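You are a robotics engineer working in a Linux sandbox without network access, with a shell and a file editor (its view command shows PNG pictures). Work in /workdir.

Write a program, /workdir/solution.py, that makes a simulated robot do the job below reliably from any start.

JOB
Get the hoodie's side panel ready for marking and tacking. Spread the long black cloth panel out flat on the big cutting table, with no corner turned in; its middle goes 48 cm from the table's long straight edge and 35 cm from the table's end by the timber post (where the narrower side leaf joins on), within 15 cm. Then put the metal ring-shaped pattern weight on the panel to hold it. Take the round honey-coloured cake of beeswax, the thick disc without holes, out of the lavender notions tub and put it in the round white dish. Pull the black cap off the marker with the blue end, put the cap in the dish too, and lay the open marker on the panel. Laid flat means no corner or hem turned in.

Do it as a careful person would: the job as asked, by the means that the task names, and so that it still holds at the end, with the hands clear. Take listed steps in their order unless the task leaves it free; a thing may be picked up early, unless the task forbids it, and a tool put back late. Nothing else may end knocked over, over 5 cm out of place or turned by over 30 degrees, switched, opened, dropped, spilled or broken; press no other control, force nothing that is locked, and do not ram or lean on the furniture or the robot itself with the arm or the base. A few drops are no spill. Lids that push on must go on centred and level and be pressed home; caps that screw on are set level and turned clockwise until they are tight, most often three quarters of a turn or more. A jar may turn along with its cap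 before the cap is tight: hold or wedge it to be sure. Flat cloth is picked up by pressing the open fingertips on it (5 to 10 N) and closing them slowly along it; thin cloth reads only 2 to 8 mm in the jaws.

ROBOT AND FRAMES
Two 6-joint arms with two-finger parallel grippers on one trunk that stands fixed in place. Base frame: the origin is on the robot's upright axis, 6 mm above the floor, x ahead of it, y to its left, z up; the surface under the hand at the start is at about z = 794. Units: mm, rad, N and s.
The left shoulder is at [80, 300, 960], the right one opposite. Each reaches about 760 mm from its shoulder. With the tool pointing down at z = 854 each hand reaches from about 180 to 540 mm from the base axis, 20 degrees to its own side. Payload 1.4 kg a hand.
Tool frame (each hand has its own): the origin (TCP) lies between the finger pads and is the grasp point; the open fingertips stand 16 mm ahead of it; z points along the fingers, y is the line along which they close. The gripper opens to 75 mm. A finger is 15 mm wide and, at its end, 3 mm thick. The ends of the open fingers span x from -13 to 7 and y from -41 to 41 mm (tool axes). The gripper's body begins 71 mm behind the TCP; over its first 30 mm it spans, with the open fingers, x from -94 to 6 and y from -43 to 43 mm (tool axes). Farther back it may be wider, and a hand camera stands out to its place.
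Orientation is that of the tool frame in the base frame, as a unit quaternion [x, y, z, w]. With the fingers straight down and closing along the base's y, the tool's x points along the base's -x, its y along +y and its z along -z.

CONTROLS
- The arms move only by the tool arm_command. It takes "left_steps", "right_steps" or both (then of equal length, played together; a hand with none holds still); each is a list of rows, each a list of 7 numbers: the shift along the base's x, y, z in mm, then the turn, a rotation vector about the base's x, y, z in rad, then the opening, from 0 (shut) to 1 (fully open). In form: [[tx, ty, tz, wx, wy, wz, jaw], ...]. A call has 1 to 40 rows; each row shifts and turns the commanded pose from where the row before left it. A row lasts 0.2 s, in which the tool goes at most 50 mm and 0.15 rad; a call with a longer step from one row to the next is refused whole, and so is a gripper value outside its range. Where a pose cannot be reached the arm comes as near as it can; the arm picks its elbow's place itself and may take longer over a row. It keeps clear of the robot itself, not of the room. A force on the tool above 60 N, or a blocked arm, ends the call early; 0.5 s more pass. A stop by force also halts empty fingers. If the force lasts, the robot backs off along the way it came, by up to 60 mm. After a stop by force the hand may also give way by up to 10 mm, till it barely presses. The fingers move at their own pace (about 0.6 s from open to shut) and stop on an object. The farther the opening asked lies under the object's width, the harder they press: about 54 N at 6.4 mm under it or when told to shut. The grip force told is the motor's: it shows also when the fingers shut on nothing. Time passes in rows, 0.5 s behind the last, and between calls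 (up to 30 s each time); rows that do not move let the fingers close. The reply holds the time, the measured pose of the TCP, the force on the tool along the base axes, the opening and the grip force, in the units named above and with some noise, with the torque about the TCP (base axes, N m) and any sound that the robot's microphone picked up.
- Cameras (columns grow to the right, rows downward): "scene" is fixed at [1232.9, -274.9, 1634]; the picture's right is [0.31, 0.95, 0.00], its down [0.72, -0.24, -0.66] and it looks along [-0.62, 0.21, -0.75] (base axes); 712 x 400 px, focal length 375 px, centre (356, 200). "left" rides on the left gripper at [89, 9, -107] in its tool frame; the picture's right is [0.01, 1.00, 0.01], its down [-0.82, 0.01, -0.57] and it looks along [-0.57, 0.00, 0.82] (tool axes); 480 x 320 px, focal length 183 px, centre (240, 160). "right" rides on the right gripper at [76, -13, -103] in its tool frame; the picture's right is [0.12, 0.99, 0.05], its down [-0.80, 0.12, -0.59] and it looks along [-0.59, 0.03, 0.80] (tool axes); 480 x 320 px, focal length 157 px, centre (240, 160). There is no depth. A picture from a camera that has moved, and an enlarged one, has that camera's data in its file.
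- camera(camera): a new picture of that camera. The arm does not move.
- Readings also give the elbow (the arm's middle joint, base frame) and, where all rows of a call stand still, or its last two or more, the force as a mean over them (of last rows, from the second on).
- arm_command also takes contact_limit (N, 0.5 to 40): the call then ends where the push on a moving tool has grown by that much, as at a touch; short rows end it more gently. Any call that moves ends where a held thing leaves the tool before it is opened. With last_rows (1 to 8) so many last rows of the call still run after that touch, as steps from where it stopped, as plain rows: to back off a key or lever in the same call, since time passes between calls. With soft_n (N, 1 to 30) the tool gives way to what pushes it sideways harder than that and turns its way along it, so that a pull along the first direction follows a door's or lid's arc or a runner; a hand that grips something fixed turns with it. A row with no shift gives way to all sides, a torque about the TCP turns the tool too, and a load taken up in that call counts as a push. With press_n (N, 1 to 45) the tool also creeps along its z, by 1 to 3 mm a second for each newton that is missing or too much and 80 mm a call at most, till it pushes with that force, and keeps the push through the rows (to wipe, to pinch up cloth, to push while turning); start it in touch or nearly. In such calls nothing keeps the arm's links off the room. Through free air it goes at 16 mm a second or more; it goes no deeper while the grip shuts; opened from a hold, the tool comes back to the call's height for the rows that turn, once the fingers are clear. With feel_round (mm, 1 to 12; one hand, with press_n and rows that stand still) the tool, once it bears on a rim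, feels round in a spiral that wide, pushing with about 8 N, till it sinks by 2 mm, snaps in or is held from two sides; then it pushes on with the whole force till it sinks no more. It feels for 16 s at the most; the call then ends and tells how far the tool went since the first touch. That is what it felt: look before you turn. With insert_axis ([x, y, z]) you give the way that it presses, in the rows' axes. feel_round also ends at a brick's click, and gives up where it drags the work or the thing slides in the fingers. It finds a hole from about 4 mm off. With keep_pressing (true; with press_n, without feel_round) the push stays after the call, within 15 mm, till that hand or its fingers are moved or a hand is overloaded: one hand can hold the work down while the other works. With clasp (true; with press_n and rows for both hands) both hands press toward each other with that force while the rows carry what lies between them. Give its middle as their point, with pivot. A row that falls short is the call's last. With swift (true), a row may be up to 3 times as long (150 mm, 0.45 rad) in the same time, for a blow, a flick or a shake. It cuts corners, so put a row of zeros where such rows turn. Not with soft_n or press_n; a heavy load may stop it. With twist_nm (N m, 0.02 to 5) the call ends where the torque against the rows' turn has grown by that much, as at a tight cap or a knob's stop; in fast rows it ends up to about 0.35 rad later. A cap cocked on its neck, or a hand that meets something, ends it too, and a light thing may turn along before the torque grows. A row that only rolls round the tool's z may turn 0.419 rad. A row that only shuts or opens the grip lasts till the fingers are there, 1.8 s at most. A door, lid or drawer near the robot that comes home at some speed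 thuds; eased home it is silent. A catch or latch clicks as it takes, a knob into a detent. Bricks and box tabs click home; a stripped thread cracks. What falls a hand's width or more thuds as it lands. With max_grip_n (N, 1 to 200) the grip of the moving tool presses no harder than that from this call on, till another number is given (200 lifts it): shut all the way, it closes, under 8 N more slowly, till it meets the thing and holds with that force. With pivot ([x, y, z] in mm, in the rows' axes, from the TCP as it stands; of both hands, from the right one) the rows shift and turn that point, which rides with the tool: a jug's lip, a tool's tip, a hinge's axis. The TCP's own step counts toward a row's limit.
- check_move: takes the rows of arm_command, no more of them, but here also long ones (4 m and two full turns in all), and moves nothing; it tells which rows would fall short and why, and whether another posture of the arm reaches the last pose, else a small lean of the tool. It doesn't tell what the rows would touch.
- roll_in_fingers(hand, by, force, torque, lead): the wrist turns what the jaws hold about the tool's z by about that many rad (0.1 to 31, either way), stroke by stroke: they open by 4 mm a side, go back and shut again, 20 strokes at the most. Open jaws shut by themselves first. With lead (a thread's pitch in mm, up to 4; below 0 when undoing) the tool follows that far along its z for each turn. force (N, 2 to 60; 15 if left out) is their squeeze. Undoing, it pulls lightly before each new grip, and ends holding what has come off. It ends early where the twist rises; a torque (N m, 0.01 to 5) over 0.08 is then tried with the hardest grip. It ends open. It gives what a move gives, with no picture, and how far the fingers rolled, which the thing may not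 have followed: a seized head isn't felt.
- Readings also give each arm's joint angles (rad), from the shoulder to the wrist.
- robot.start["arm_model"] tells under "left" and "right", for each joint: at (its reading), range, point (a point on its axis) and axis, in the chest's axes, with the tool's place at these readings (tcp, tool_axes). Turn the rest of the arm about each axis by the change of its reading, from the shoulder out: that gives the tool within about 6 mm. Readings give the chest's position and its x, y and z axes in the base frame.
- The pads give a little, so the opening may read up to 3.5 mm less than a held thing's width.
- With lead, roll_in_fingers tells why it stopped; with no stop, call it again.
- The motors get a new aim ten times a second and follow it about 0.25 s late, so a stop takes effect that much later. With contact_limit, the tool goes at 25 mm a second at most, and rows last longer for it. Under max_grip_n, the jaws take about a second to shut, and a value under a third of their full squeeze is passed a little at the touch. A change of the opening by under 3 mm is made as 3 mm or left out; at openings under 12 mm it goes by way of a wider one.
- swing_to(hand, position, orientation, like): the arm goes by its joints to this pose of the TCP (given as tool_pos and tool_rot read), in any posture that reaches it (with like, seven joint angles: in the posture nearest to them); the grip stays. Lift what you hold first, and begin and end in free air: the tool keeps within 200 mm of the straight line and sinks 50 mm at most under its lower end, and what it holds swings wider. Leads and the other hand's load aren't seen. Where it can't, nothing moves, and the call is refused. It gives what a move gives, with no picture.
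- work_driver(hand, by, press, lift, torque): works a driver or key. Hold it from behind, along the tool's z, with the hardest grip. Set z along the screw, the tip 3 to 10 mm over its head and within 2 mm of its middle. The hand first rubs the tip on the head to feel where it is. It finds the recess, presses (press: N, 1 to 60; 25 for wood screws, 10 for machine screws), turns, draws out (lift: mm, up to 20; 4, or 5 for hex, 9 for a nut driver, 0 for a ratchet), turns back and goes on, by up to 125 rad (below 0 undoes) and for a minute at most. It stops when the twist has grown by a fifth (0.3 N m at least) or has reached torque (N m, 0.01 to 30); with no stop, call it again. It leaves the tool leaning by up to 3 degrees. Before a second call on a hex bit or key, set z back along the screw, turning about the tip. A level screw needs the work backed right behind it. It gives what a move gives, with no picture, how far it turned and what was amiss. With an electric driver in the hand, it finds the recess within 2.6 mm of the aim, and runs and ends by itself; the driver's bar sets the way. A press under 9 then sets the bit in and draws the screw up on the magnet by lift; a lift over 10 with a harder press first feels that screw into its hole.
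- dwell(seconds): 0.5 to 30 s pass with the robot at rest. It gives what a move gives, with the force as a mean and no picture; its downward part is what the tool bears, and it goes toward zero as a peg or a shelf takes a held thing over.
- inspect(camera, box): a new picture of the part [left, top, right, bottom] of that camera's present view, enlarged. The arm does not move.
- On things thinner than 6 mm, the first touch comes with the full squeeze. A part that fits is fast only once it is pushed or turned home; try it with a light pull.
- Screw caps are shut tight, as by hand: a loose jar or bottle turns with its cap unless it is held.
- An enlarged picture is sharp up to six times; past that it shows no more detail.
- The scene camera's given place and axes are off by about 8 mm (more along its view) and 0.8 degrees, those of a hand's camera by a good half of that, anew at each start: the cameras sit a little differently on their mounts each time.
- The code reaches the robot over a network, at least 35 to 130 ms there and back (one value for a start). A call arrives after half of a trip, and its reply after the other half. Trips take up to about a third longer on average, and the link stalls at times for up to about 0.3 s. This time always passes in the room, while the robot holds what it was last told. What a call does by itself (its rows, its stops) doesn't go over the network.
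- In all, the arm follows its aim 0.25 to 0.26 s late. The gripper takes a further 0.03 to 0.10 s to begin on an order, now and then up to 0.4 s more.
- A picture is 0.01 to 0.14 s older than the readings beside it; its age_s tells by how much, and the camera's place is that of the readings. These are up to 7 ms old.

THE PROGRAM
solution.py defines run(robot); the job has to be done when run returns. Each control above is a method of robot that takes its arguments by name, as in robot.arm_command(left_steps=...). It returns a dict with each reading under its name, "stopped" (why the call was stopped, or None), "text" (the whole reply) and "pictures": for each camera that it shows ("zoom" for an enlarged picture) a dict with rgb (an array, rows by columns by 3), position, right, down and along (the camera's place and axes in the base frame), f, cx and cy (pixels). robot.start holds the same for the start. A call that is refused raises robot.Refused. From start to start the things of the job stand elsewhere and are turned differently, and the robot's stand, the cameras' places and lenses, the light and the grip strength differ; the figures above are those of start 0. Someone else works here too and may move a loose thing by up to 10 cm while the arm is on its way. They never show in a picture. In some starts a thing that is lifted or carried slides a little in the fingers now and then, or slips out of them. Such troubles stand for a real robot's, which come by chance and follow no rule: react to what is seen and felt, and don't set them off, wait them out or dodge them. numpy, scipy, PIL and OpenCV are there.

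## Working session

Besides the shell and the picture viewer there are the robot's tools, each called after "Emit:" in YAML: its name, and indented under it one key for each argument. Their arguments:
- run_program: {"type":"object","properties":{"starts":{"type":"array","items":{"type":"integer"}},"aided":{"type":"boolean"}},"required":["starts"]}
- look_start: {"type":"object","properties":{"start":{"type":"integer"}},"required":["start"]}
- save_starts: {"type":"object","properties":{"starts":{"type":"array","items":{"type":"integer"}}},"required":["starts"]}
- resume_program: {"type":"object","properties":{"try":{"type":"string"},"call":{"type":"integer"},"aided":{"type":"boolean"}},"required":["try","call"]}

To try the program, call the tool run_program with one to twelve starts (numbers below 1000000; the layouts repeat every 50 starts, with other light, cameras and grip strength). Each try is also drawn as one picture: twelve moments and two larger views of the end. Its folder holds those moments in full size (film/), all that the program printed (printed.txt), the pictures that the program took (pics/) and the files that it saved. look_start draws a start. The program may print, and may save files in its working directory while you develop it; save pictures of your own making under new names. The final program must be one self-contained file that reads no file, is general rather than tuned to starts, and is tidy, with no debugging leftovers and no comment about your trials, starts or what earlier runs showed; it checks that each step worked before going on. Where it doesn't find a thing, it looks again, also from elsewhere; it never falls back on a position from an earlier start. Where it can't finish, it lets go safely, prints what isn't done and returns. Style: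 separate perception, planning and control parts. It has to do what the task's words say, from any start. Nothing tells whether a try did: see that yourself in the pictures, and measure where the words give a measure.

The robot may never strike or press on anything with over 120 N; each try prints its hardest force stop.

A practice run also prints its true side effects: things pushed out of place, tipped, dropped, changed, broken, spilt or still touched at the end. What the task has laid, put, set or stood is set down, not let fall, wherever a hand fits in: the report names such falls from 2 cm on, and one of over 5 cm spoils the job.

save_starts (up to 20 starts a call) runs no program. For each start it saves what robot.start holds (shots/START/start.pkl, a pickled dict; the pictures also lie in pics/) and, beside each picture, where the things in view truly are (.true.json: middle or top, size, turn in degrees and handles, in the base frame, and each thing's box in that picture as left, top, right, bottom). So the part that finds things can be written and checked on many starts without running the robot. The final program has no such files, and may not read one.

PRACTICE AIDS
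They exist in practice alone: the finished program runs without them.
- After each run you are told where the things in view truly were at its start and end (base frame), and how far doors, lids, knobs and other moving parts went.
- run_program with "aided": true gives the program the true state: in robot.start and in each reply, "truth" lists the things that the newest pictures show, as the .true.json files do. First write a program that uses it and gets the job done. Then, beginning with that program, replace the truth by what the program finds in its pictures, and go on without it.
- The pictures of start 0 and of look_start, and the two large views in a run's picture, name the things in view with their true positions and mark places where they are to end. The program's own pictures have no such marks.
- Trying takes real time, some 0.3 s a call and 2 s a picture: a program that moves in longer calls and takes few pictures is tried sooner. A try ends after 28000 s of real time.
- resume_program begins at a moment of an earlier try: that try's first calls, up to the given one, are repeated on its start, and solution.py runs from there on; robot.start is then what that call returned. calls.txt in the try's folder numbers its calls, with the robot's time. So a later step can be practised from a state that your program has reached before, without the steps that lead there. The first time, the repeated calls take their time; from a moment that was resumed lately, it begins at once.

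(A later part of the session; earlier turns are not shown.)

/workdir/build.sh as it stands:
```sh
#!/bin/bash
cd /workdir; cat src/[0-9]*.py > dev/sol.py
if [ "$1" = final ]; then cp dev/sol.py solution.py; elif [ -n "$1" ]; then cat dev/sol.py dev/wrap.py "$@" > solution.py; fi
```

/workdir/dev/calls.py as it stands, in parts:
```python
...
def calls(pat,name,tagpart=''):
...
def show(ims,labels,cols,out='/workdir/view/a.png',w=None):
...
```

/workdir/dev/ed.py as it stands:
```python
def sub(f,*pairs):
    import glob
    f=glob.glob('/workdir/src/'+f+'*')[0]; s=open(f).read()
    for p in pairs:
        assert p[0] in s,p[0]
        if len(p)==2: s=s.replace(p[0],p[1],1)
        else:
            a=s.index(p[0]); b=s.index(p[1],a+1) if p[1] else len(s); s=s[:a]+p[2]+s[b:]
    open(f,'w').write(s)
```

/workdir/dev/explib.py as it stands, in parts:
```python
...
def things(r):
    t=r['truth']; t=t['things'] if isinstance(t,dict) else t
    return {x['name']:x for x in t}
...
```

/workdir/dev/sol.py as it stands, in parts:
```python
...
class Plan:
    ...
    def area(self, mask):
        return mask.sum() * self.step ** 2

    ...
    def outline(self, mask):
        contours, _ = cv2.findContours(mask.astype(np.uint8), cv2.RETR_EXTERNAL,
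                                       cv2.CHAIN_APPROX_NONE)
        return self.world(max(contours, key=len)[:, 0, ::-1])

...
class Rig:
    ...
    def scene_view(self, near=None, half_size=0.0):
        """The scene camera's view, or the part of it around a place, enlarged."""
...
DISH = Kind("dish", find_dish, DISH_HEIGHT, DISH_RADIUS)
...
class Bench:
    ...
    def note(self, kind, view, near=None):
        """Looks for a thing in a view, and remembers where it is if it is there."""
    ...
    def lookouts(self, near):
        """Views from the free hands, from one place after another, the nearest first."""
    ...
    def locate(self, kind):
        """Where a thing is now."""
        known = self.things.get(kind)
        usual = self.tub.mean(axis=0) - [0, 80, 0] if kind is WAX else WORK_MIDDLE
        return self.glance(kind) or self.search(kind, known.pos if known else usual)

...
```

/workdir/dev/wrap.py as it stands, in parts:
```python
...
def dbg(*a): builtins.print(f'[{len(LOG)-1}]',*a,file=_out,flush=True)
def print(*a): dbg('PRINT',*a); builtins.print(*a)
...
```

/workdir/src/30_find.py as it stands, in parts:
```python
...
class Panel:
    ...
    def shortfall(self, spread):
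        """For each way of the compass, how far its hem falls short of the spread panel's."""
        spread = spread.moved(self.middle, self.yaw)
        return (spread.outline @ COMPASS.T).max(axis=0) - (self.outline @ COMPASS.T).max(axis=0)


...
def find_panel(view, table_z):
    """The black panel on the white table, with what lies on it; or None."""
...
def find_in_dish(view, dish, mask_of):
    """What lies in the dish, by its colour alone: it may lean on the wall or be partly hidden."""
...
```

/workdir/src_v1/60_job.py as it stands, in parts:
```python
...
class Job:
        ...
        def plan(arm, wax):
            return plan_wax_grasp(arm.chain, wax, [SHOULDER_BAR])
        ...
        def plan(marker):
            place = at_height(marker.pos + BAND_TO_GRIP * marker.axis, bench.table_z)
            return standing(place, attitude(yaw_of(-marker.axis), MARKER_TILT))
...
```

View /workdir/view/a.png

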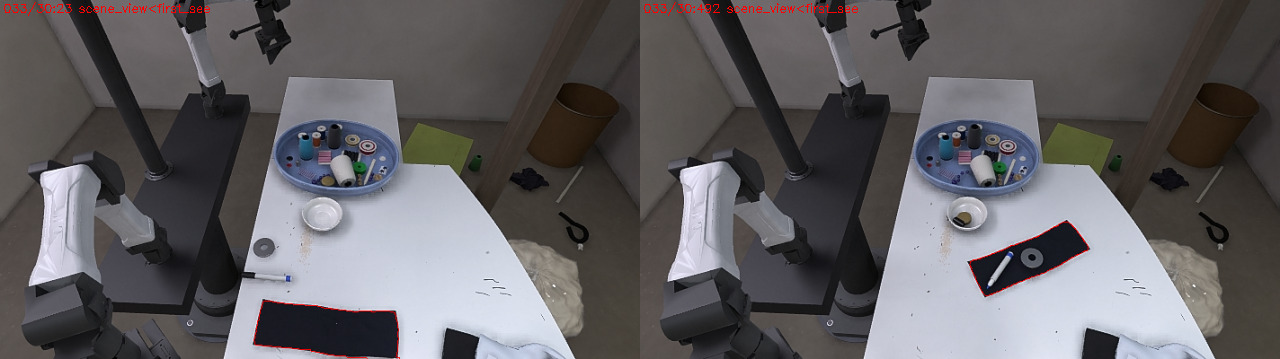

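```bash
cd /workdir; sed -n 245,300p runs/033_start183/trace.txt | cut -c1-170; ls runs/033_start183/pics | tail -8; ls runs/033_start183/film
```

```text
[227] in dish beeswax [  2.4  -5.7 -18. ]
[228] find_marker Sighting(pos=array([ 379.2, -319.2,  806.4]), axis=array([-1. ,  0.1,  0. ]), up=None)
[229] t=318 r n=17 [ 355.6 -317.3  891.5] lag [-2.6 -0.6  0.3] [ 0.4  0.7 -0.1] F [ 3.  -1.6 -0.1] T [0.7 0.4 0.5] o 45.8 travel<close_in<take<take_with_any<fetch<pull_ca
[230] find_marker Sighting(pos=array([ 384.5, -308.6,  806.4]), axis=array([-1. ,  0.1,  0. ]), up=None)
[231] t=319 r n=1 [ 366.1 -305.7  867.9] lag [-0.1 -0.3  6.9] [ 0.3 -0.2 -0.2] F [-3.2 -0.7  1.1] T [0.5 0.4 0.3] o 45.8 line<move<travel<close_in<take<take_with_any<fetc
[232] find_marker Sighting(pos=array([ 384.5, -309.7,  806.4]), axis=array([-1. ,  0.1,  0. ]), up=None)
[233] t=320 r n=3 [ 363.2 -306.8  837. ] lag [-0.4  0.5  4.7] [ 0.2 -0.1 -0.2] F [-5.7 -0.4  0.3] T [ 0.1 -0.5 -0.5] o 45.8 line<move<touch_down<take<take_with_any<fetch<
[234] t=321 r n=2 [ 364.3 -307.7  827.8] lag [0.4 0.3 5.2] [-0.  -0.2 -0.4] F [0.1 0.6 1.3] T [ 0.1  0.5 -0.4] o 45.8 line<move<touch_down<take<take_with_any<fetch<pull
[235] t=322 r n=1 [ 363.3 -307.2  822.9] lag [0.  0.7 5.3] [-0.1 -0.3 -0.3] F [-1.4  0.3  2.5] T [ 0.   0.8 -0.1] o 45.8 line<sink<touch_down<take<take_with_any<fetch<pul
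[236] t=323 r n=1 [ 363.9 -307.9  818. ] lag [0.5 0.2 5.4] [-0.2 -0.3 -0.4] F [-1.7  0.4  2.3] T [-0.2  0.5 -0.6] o 45.8 line<sink<touch_down<take<take_with_any<fetch<pul
[237] t=324 r n=1 [ 363.5 -307.9  812.1] lag [ 0.4 -0.1  4.5] [-0.3 -0.4 -0.5] F [-0.8  0.7  2.6] T [ 0.   0.8 -0.2] o 45.8 line<sink<touch_down<take<take_with_any<fetch<
[238] t=324 r n=1 [ 363.8 -307.8  810.7] lag [ 0.7 -0.2  8.1] [-0.1 -0.3 -0. ] F [-1.5 -0.1  5.7] T [0.9 0.5 0. ] o 45.5 line<sink<touch_down<take<take_with_any<fetch<pul
[239] t=325 r n=1 [ 363.8 -307.6  810.5] lag [ 0.9 -0.2 12.9] [-0.2 -0.3  0.1] F [-3.6 -0.5  8.4] T [ 1.8 -0.4  0.9] o 45.5 line<sink<touch_down<take<take_with_any<fetch<
[240] t=326 r n=1 [ 363.8 -307.8  810.8] lag [ 0.9 -0.4  7.2] [-0.1 -0.3  0. ] F [-1.4 -0.4  4.5] T [1.5 0.5 0.7] o 45.5 line<ease<take<take_with_any<fetch<pull_cap<attem
[241] t=328 r n=4 [ 364.2 -307.4  810.7] lag [ 1.3 -0.   7.1] [-0.  -0.4  0. ] F [-1.6 -0.2  2.4] T [-0.2  1.3  0.2] o 14.3 grip<take<take_with_any<fetch<pull_cap<attempt
[242] t=329 r n=3 [ 359.1 -307.3  815.4] lag [-5.1  0.1 -3.3] [0.1 1.  0. ] F [ 0.7  0.1 -3.8] T [-0.1 -0.7 -0.3] o 14.0 lift_off<take<take_with_any<fetch<pull_cap<attemp
[243] t=330 r n=2 [ 365.6 -307.6  835.5] lag [-3.7 -0.1 -3.5] [0.1 0.7 0. ] F [ 2.   0.4 -2.8] T [ 0.1 -0.1 -0.6] o 14.0 line<move<lift_off<take<take_with_any<fetch<pull_
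[244] t=334 r n=16 [ 456.4 -229.3  917.3] lag [-4.1  0.8  0.7] [-0.6  0.5  0.2] F [-3.7  0.6  0.9] T [-0.4  0.5 -0.2] o 13.8 travel<pull_cap<attempt<_run_code
[245] t=334 r n=1 [ 464.5 -231.4  918.5] lag [-0.  -0.5  2.6] [-0.8 -0.3 -0.2] F [ 1.9 -0.6  0.5] T [-0.5  0.1  0. ] o 13.8 line<move<settle<pull_cap<attempt
[246] t=335 r n=1 [ 460.5 -230.5  917.1] lag [-0.  -1.   3.1] [-0.5 -0.2 -0.1] F [-1.2  1.5  0.1] T [-0.6 -0.1 -0.6] o 13.8 line<move<settle<pull_cap<attempt
[247] t=340 l n=22 [397.3 -57.4 979.8] lag [-0.5  2.8 -1.6] [ 0.6  0.  -0. ] F [-4.9  2.8 -0.6] T [0.2 0.  0.5] o 52.0 travel<grip_cap<pull_cap<attempt
[248] t=342 l n=4 [ 428.2 -121.4  986.7] lag [-0.1  1.6  3.7] [-0.3 -0.5 -0.2] F [-11.    7.   -3.1] T [-0.4 -0.7 -0.4] o 52.0 line<move<grip_cap<pull_cap<attempt
[250] t=343 l n=3 [ 420.2 -162.  1021.1] lag [-0.6  1.9  3.5] [-0.4 -0.4 -0.2] F [-9.2  7.8 -4.2] T [-1.1 -0.8 -0.4] o 52.0 line<move<grip_cap<pull_cap<attempt
[252] t=344 l n=3 [ 385.8 -199.9 1018.4] lag [-2.   2.6  5.5] [-0.3 -0.2 -0.4] F [ 3.8 -3.2  2.4] T [ 0.5  0.6 -0.7] o 52.0 line<move<grip_cap<pull_cap<attempt
[253] held cap 0.96 Sighting(pos=array([ 396. , -183. ,  933.5]), axis=array([-0.8,  0.5,  0.3]), up=None)
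[254] t=352 l n=3 [ 405.6 -159.   982.3] lag [-2.5 -1.  -5.5] [ 0.3  0.7 -0. ] F [ 8.9 -7.1  1.6] T [ 0.4  0.8 -0.3] o 52.0 line<move<grip_cap<pull_cap<attempt
[255] t=354 l n=3 [ 407.4 -156.3  962.1] lag [-1.1 -2.  -1.7] [0.4 0.3 0. ] F [ 6.7 -5.9  0.6] T [ 0.9  0.5 -0.4] o 52.0 line<move<grip_cap<pull_cap<attempt
[256] t=355 l n=4 [ 389.9 -176.5  945.3] lag [0.8 0.5 8.1] [-0.6 -0.8 -0.2] F [0.4 1.7 2.4] T [ 0.5  0.2 -0.5] o 52.0 line<move<settle<grip_cap<pull_cap<attempt
[257] t=356 l n=1 [ 386.9 -177.6  930.6] lag [-0.2  1.9  3.3] [-0.2 -0.5 -0.3] F [-4.6  4.3 -1.7] T [-0.2 -0.3 -0.5] o 52.0 line<move<settle<grip_cap<pull_cap<attempt
[258] t=357 l n=1 [ 387.8 -178.9  933. ] lag [-0.4  2.   0.8] [ 0.  -0.2 -0.1] F [-0.5  1.2  0.7] T [-0.1  0.2 -0.9] o 52.0 line<move<settle<grip_cap<pull_cap<attempt
[259] t=357 l n=1 [ 387.8 -179.1  933.3] lag [-0.5  1.9 -1.4] [0.3 0.  0. ] F [-2.1  1.7 -0.3] T [ 0.3 -0.2 -0.3] o 52.0 line<move<settle<grip_cap<pull_cap<attempt
[260] t=360 l n=4 [ 389.  -180.6  936.4] lag [0.7 0.4 1.7] [-0.1 -0.3  0. ] F [ 0.4 -0.2  0.8] T [ 1.  -0.3  0.4] o 15.2 grip<grip_cap<pull_cap<attempt
[261] pull 14.433627596604252 6.621668708354093
[262] pull 18.042034495755313 8.629307837324873
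[263] pull 21.650441394906377 10.05485307138511
[264] TEXT ['heard: pop']
[264] pull 25.258848294057437 203.5769940858519
[265] t=373 l n=4 [ 364.8 -170.4  936.4] lag [-3.3 -1.9 -6.5] [ 0.4  0.6 -0.3] F [ 6.5 -6.7  0.8] T [ 0.2  0.6 -0.9] o 15.2 line<pull_cap<attempt<_run_code
[266] t=378 r n=20 [ 470.8 -538.5  842.3] lag [0.8 1.5 3.6] [ 0.3 -0.4 -0.2] F [-4.2  2.2  0.2] T [ 0.1 -0.8  0.1] o 13.8 travel<park<move_cap<attempt
[267] t=382 l n=17 [ 421.9 -139.5  885.9] lag [ 0.6 -0.5  4.4] [-0.7 -0.1 -0.1] F [-3.1  6.2 -0.3] T [-1.1  0.3  0.2] o 15.2 travel<put_in_dish<move_cap<attempt
[268] rim 0.4260535992206198 [11.3  8.5  2. ] [-0.   1.6]
[269] t=385 l n=4 [ 432.2 -132.6  845.6] lag [ 0.2 -2.7  9.4] [-0.9 -0.5  0.1] F [ 0.2 -0.7  1.9] T [0.2 0.1 0.6] o 15.2 line<move<touch_down<set_down<put_in_dish<move_ca
[270] t=386 l n=3 [ 435.1 -134.7  836.1] lag [ 2.6 -6.9 17. ] [-1.7 -1.5  0. ] F [-3.7  5.8  2.8] T [0.4 0.3 0.8] o 15.2 line<move<touch_down<set_down<put_in_dish<move_ca
[271] t=387 l n=2 [ 438. -137.  836.] lag [  7.3 -12.2  21.9] [-3.  -2.7 -0. ] F [ 1.  -3.7  4.4] T [ 0.9  0.3 -0.2] o 15.2 line<sink<touch_down<set_down<put_in_dish<move
[272] t=388 l n=2 [ 439.3 -136.8  835.6] lag [ 12.3 -16.6  26.5] [-3.8 -4.   0.2] F [-0.7 -1.1  4.3] T [ 0.1  0.4 -0.6] o 15.2 line<sink<touch_down<set_down<put_in_dish<m
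[273] t=389 l n=1 [ 438.6 -135.8  835.9] lag [ 11.6 -15.6  20.8] [-3.6 -3.9  0.1] F [ 0.4 -0.7  3.1] T [-0.3 -0.2  0.1] o 15.2 line<ease<set_down<put_in_dish<move_cap<att
[274] t=390 l n=1 [ 438.9 -135.6  836.1] lag [ 11.9 -15.4  21. ] [-3.7 -3.8  0.1] F [ 0.4 -2.7  3.5] T [-0.5 -1.3 -0.1] o 25.1 open_to<set_down<put_in_dish<move_cap<attem
[275] t=391 l n=5 [ 438.1 -133.   838. ] lag [-0.8  2.6 -6.1] [0.8 0.2 0.1] F [-0.3  0.1 -0.7] T [-0.6 -0.9  0.5] o 25.1 lift_off<set_down<put_in_dish<move_cap<attempt
[276] t=393 l n=4 [ 439.5 -137.   877.4] lag [-0.2  1.2 -9.8] [ 0.8  0.2 -0.1] F [ 3.7 -6.1 -1.6] T [-0.5 -0.7  0.2] o 25.1 line<move<lift_off<set_down<put_in_dish<move_c
[277] t=399 l n=28 [251.7 480.3 999.8] lag [ 1.7  0.3 -0.2] [ 0.4 -0.2 -0.1] F [2.1 0.3 1.4] T [ 0.4 -0.3  0.5] o 25.1 travel<park<is_laid<is_in_dish<attempt
[278] find_dish None
[279] find_dish None
[280] t=404 l n=19 [327.1  90.9 961.2] lag [-2.9  0.9  2.5] [-0.3  0.2 -0.3] F [-3.6  2.5 -1.4] T [-0.5  0.1 -0.5] o 25.1 travel<lookouts<search<locate<is_in_dish<attempt
[281] find_dish Sighting(pos=array([ 431.1, -101.3,  829.7]), axis=None, up=None)
[283] find_cap None
[284] find_cap None
402_zoom.json
402_zoom.png
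403_zoom.json
403_zoom.png
404_zoom.json
404_zoom.png
405_scene.json
405_scene.png
00_0s.png
01_26s.png
02_70s.png
03_111s.png
04_136s.png
05_184s.png
06_227s.png
07_303s.png
08_382s.png
09_444s.png
10_495s.png
11_496s.png
```

```bash
cd /workdir/dev; cat > t_183.py <<'E'
from calls import *
ims=[];ls=[]
for n,v,a,T,(tag,r) in calls('033*183','find_dish'):
    i=int(n.split(':')[1])
    if i in (226,278,281,370): ims.append(v.rgb);ls.append(n+' '+tag[:20]); print(n,a,T['marker cap'],T['cake of beeswax']['centre'],T['sorting dish'])
show(ims,ls,2,w=560)
E
python3 t_183.py | cut -c1-600; sed -n 300,345p ../runs/033_start183/trace.txt | grep find_ | cut -c1-150
```

```text
033/183:226 [np.float64(830.4474210524739), array([ 436.7, -101.4,  830.3])] {'name': 'marker cap', 'centre': [278.0, -295.0, 802.0], 'size': [19.0, 16.0, 38.0], 'yaw': -99.0, 'tilt': 90, 'foot_top_z': [792.0, 813.0]} [440.0, -106.0, 810.0] {'name': 'sorting dish', 'top': [437.0, -103.0, 802.0], 'size': [59.0, 59.0], 'yaw': -76.0}
033/183:278 [np.float64(829.7013039739205), array([ 441.8, -101.9,  832.4])] {'name': 'marker cap', 'centre': [440.0, -133.0, 815.0], 'size': [19.0, 16.0, 38.0], 'yaw': -75.0, 'tilt': 95, 'foot_top_z': [803.0, 827.0]} [447.0, -104.0, 810.0] {'name': 'sorting dish', 'centre': [446.0, -104.0, 813.0], 'size': [120.0, 117.0, 37.0], 'yaw': -75.0, 'tilt': 0, 'foot_top_z': [795.0, 831.0]}
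033/183:281 [np.float64(829.7013039739205), array([ 441.8, -101.9,  832.4])] {'name': 'marker cap', 'centre': [440.0, -133.0, 815.0], 'size': [19.0, 16.0, 38.0], 'yaw': -75.0, 'tilt': 95, 'foot_top_z': [803.0, 827.0]} [447.0, -104.0, 810.0] {'name': 'sorting dish', 'top': [446.0, -104.0, 802.0], 'size': [59.0, 59.0], 'yaw': -75.0}
033/183:370 [np.float64(829.7013039739205), array([ 431.1, -101.8,  829.7])] {'name': 'marker cap', 'centre': [440.0, -133.0, 815.0], 'size': [19.0, 16.0, 38.0], 'yaw': -75.0, 'tilt': 95, 'foot_top_z': [803.0, 827.0]} [447.0, -104.0, 810.0] {'name': 'sorting dish', 'top': [446.0, -104.0, 802.0], 'size': [59.0, 59.0], 'yaw': -75.0}
[284] find_cap None
[286] find_cap None
[286] find_cap None
[288] find_cap None
[288] find_cap None
[290] find_cap None
[291] find_cap None
[296] find_dish None
[297] find_dish None
[299] find_dish Sighting(pos=array([ 430.6, -101.7,  829.7]), axis=None, up=None)
[301] find_cap None
[303] find_cap None
[303] find_cap None
[305] find_cap None
[305] find_cap None
[307] find_cap None
[308] find_cap None
[310] find_dish None
[311] find_dish None
[313] find_dish Sighting(pos=array([ 431.2, -101.3,  829.7]), axis=None, up=None)
[315] find_cap None
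[317] find_cap None
[317] find_cap None
[319] find_cap None
[319] find_cap None
[321] find_cap None
[322] find_cap None
[324] find_dish None
[325] find_dish None
```

View /workdir/view/a.png

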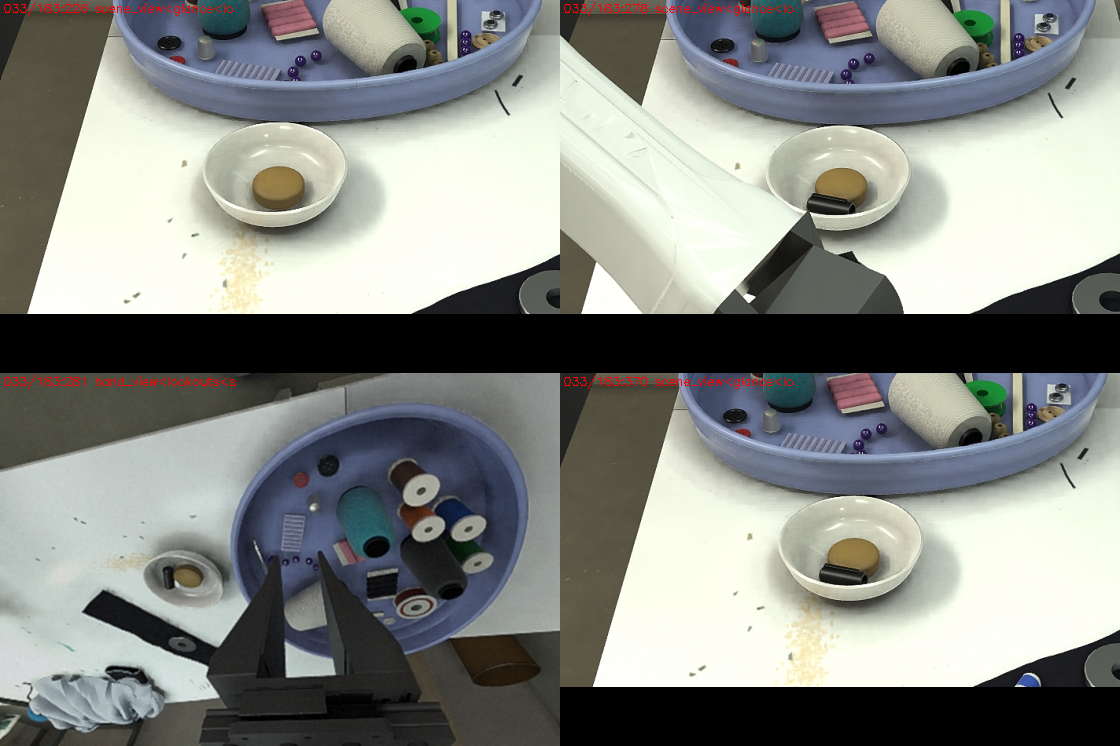

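```bash
cd /workdir; python3 - <<'E'
import sys; sys.path.insert(0,'dev')
from ed import sub
sub('30',('return Panel(points.mean(axis=0), yaw, length, plan.area(cloth), plan.outline(cloth))','return Panel(points.mean(axis=0), yaw, length, plan.area(blob), plan.outline(blob))'),
('"""A dark blob as the panel, or None. A corner or a hem that is out of view is filled in."""','"""A dark blob as the panel, or None. A corner or a long hem may be out of view."""'))
sub('60',('''    def first_seen(self, find, near, name):''','''    def look_into_dish(self, mask_of):
        """A thing of some colour in the dish, by the scene camera or else by a hand's; or None."""
        dish = self.locate(DISH)
        for view in itertools.chain([self.rig.scene_view(dish.pos, 130)],
                                    itertools.islice(self.lookouts(dish.pos), 2)):
            dish = self.note(DISH, view, dish.pos) or dish
            thing = find_in_dish(view, dish.pos, mask_of)
            if thing:
                return thing
        return None

    def first_seen(self, find, near, name):'''),
('''        dish = bench.locate(DISH).pos
        bench.things[kind] = (find''','''        dbg('in dish\'''','''        bench.things[kind] = bench.look_into_dish(mask_of) or bench.locate(kind)
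        dish = bench.things[DISH].pos
'''),
('''("right", 260, -200, -40, 0), ("right", 460, -450, -85, 0))''','''("left", 370, -50, -40, 5), ("right", 260, -200, -40, 0),
            ("right", 460, -450, -85, 0))'''))
E
./build.sh dev/none.py; cd dev; cat > t_flat.py <<'E'
from calls import *
import collections
R=collections.defaultdict(list)
for n,v,a,T,(tag,r) in calls(sys.argv[1],'find_panel','scene_view'):
    k=n.split(':')[0]
    if 'is_on_panel' in tag: R[k].append(None); continue
    if None in R[k] or len(R[k])>5: continue
    R[k].append(('get_ready' in tag,find_panel(v,*a)))
for k,P in R.items():
    P=[p for p in P if p and p[1]]
    if not P: continue
    sp=[p for g,p in P if g][-1]
    print(k,[round(float(p.shortfall(sp).max()),1) for g,p in P if not g][1:],end=' ; ')
E
python3 t_flat.py '03[23]*'; python3 t_flat.py '02[78]*'
```

```text
032/172 [1.3, 1.4, 1.4] ; 032/173 [1.0, 3.8, 3.8] ; 032/174 [0.3, 2.1, 2.0] ; 032/175 [0.0, 1.8, 1.8] ; 032/176 [0.1, 2.2, 2.2] ; 032/177 [0.0, 1.7, 1.7] ; 032/178 [0.1, 1.4, 1.5] ; 032/179 [1.7, 2.6, 2.6] ; 032/180 [0.2, 3.3, 3.3] ; 032/181 [0.0, 0.7, 0.7] ; 032/182 [0.4, 3.1, 3.0] ; 032/183 [] ; 033/12 [0.0, 0.7, 0.7] ; 033/183 [0.0, 1.9, 1.9] ; 033/184 [0.4, 2.0, 2.0] ; 033/185 [0.3, 1.0, 1.1] ; 033/186 [0.0, 3.2, 3.9] ; 033/187 [0.1, 4.5, 4.5] ; 033/188 [0.7, 1.3, 1.2] ; 033/189 [0.0, 0.9, 1.0] ; 033/212 [0.3, 4.0, 4.0] ; 033/233 [0.0, 0.9, 0.9] ; 033/30 [0.0, 3.2, 3.8] ; 033/33 [1.3, 1.7, 1.7] ; 027/115 [0.0, 2.0, 2.0] ; 027/126 [0.0, 2.6, 2.6] ; 027/127 [1.3, 2.1, 2.1] ; 027/134 [0.0, 2.1, 2.1] ; 027/136 [0.0, 1.6, 1.5] ; 027/137 [0.0, 1.5, 1.7] ; 027/138 [0.1, 1.7, 1.7] ; 027/139 [0.0, 1.3, 1.3] ; 028/150 [0.0, 1.9, 1.9] ; 028/151 [0.1, 1.7, 1.7] ; 028/152 [0.3, 3.7, 3.7] ; 028/153 [0.0, 2.0, 1.9] ; 028/154 [0.0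, 2.9, 2.8] ; 028/155 [2.0, 1.4, 1.4] ; 028/156 [0.1, 1.3, 1.3] ; 028/157 [0.0, 1.6, 1.6] ; 028/158 [0.1, 1.4, 0.7] ; 028/159 [0.1, 1.4, 1.4] ; 028/160 [0.0, 1.7, 1.6] ; 028/161 [0.1, 1.6, 1.5] ; 
```

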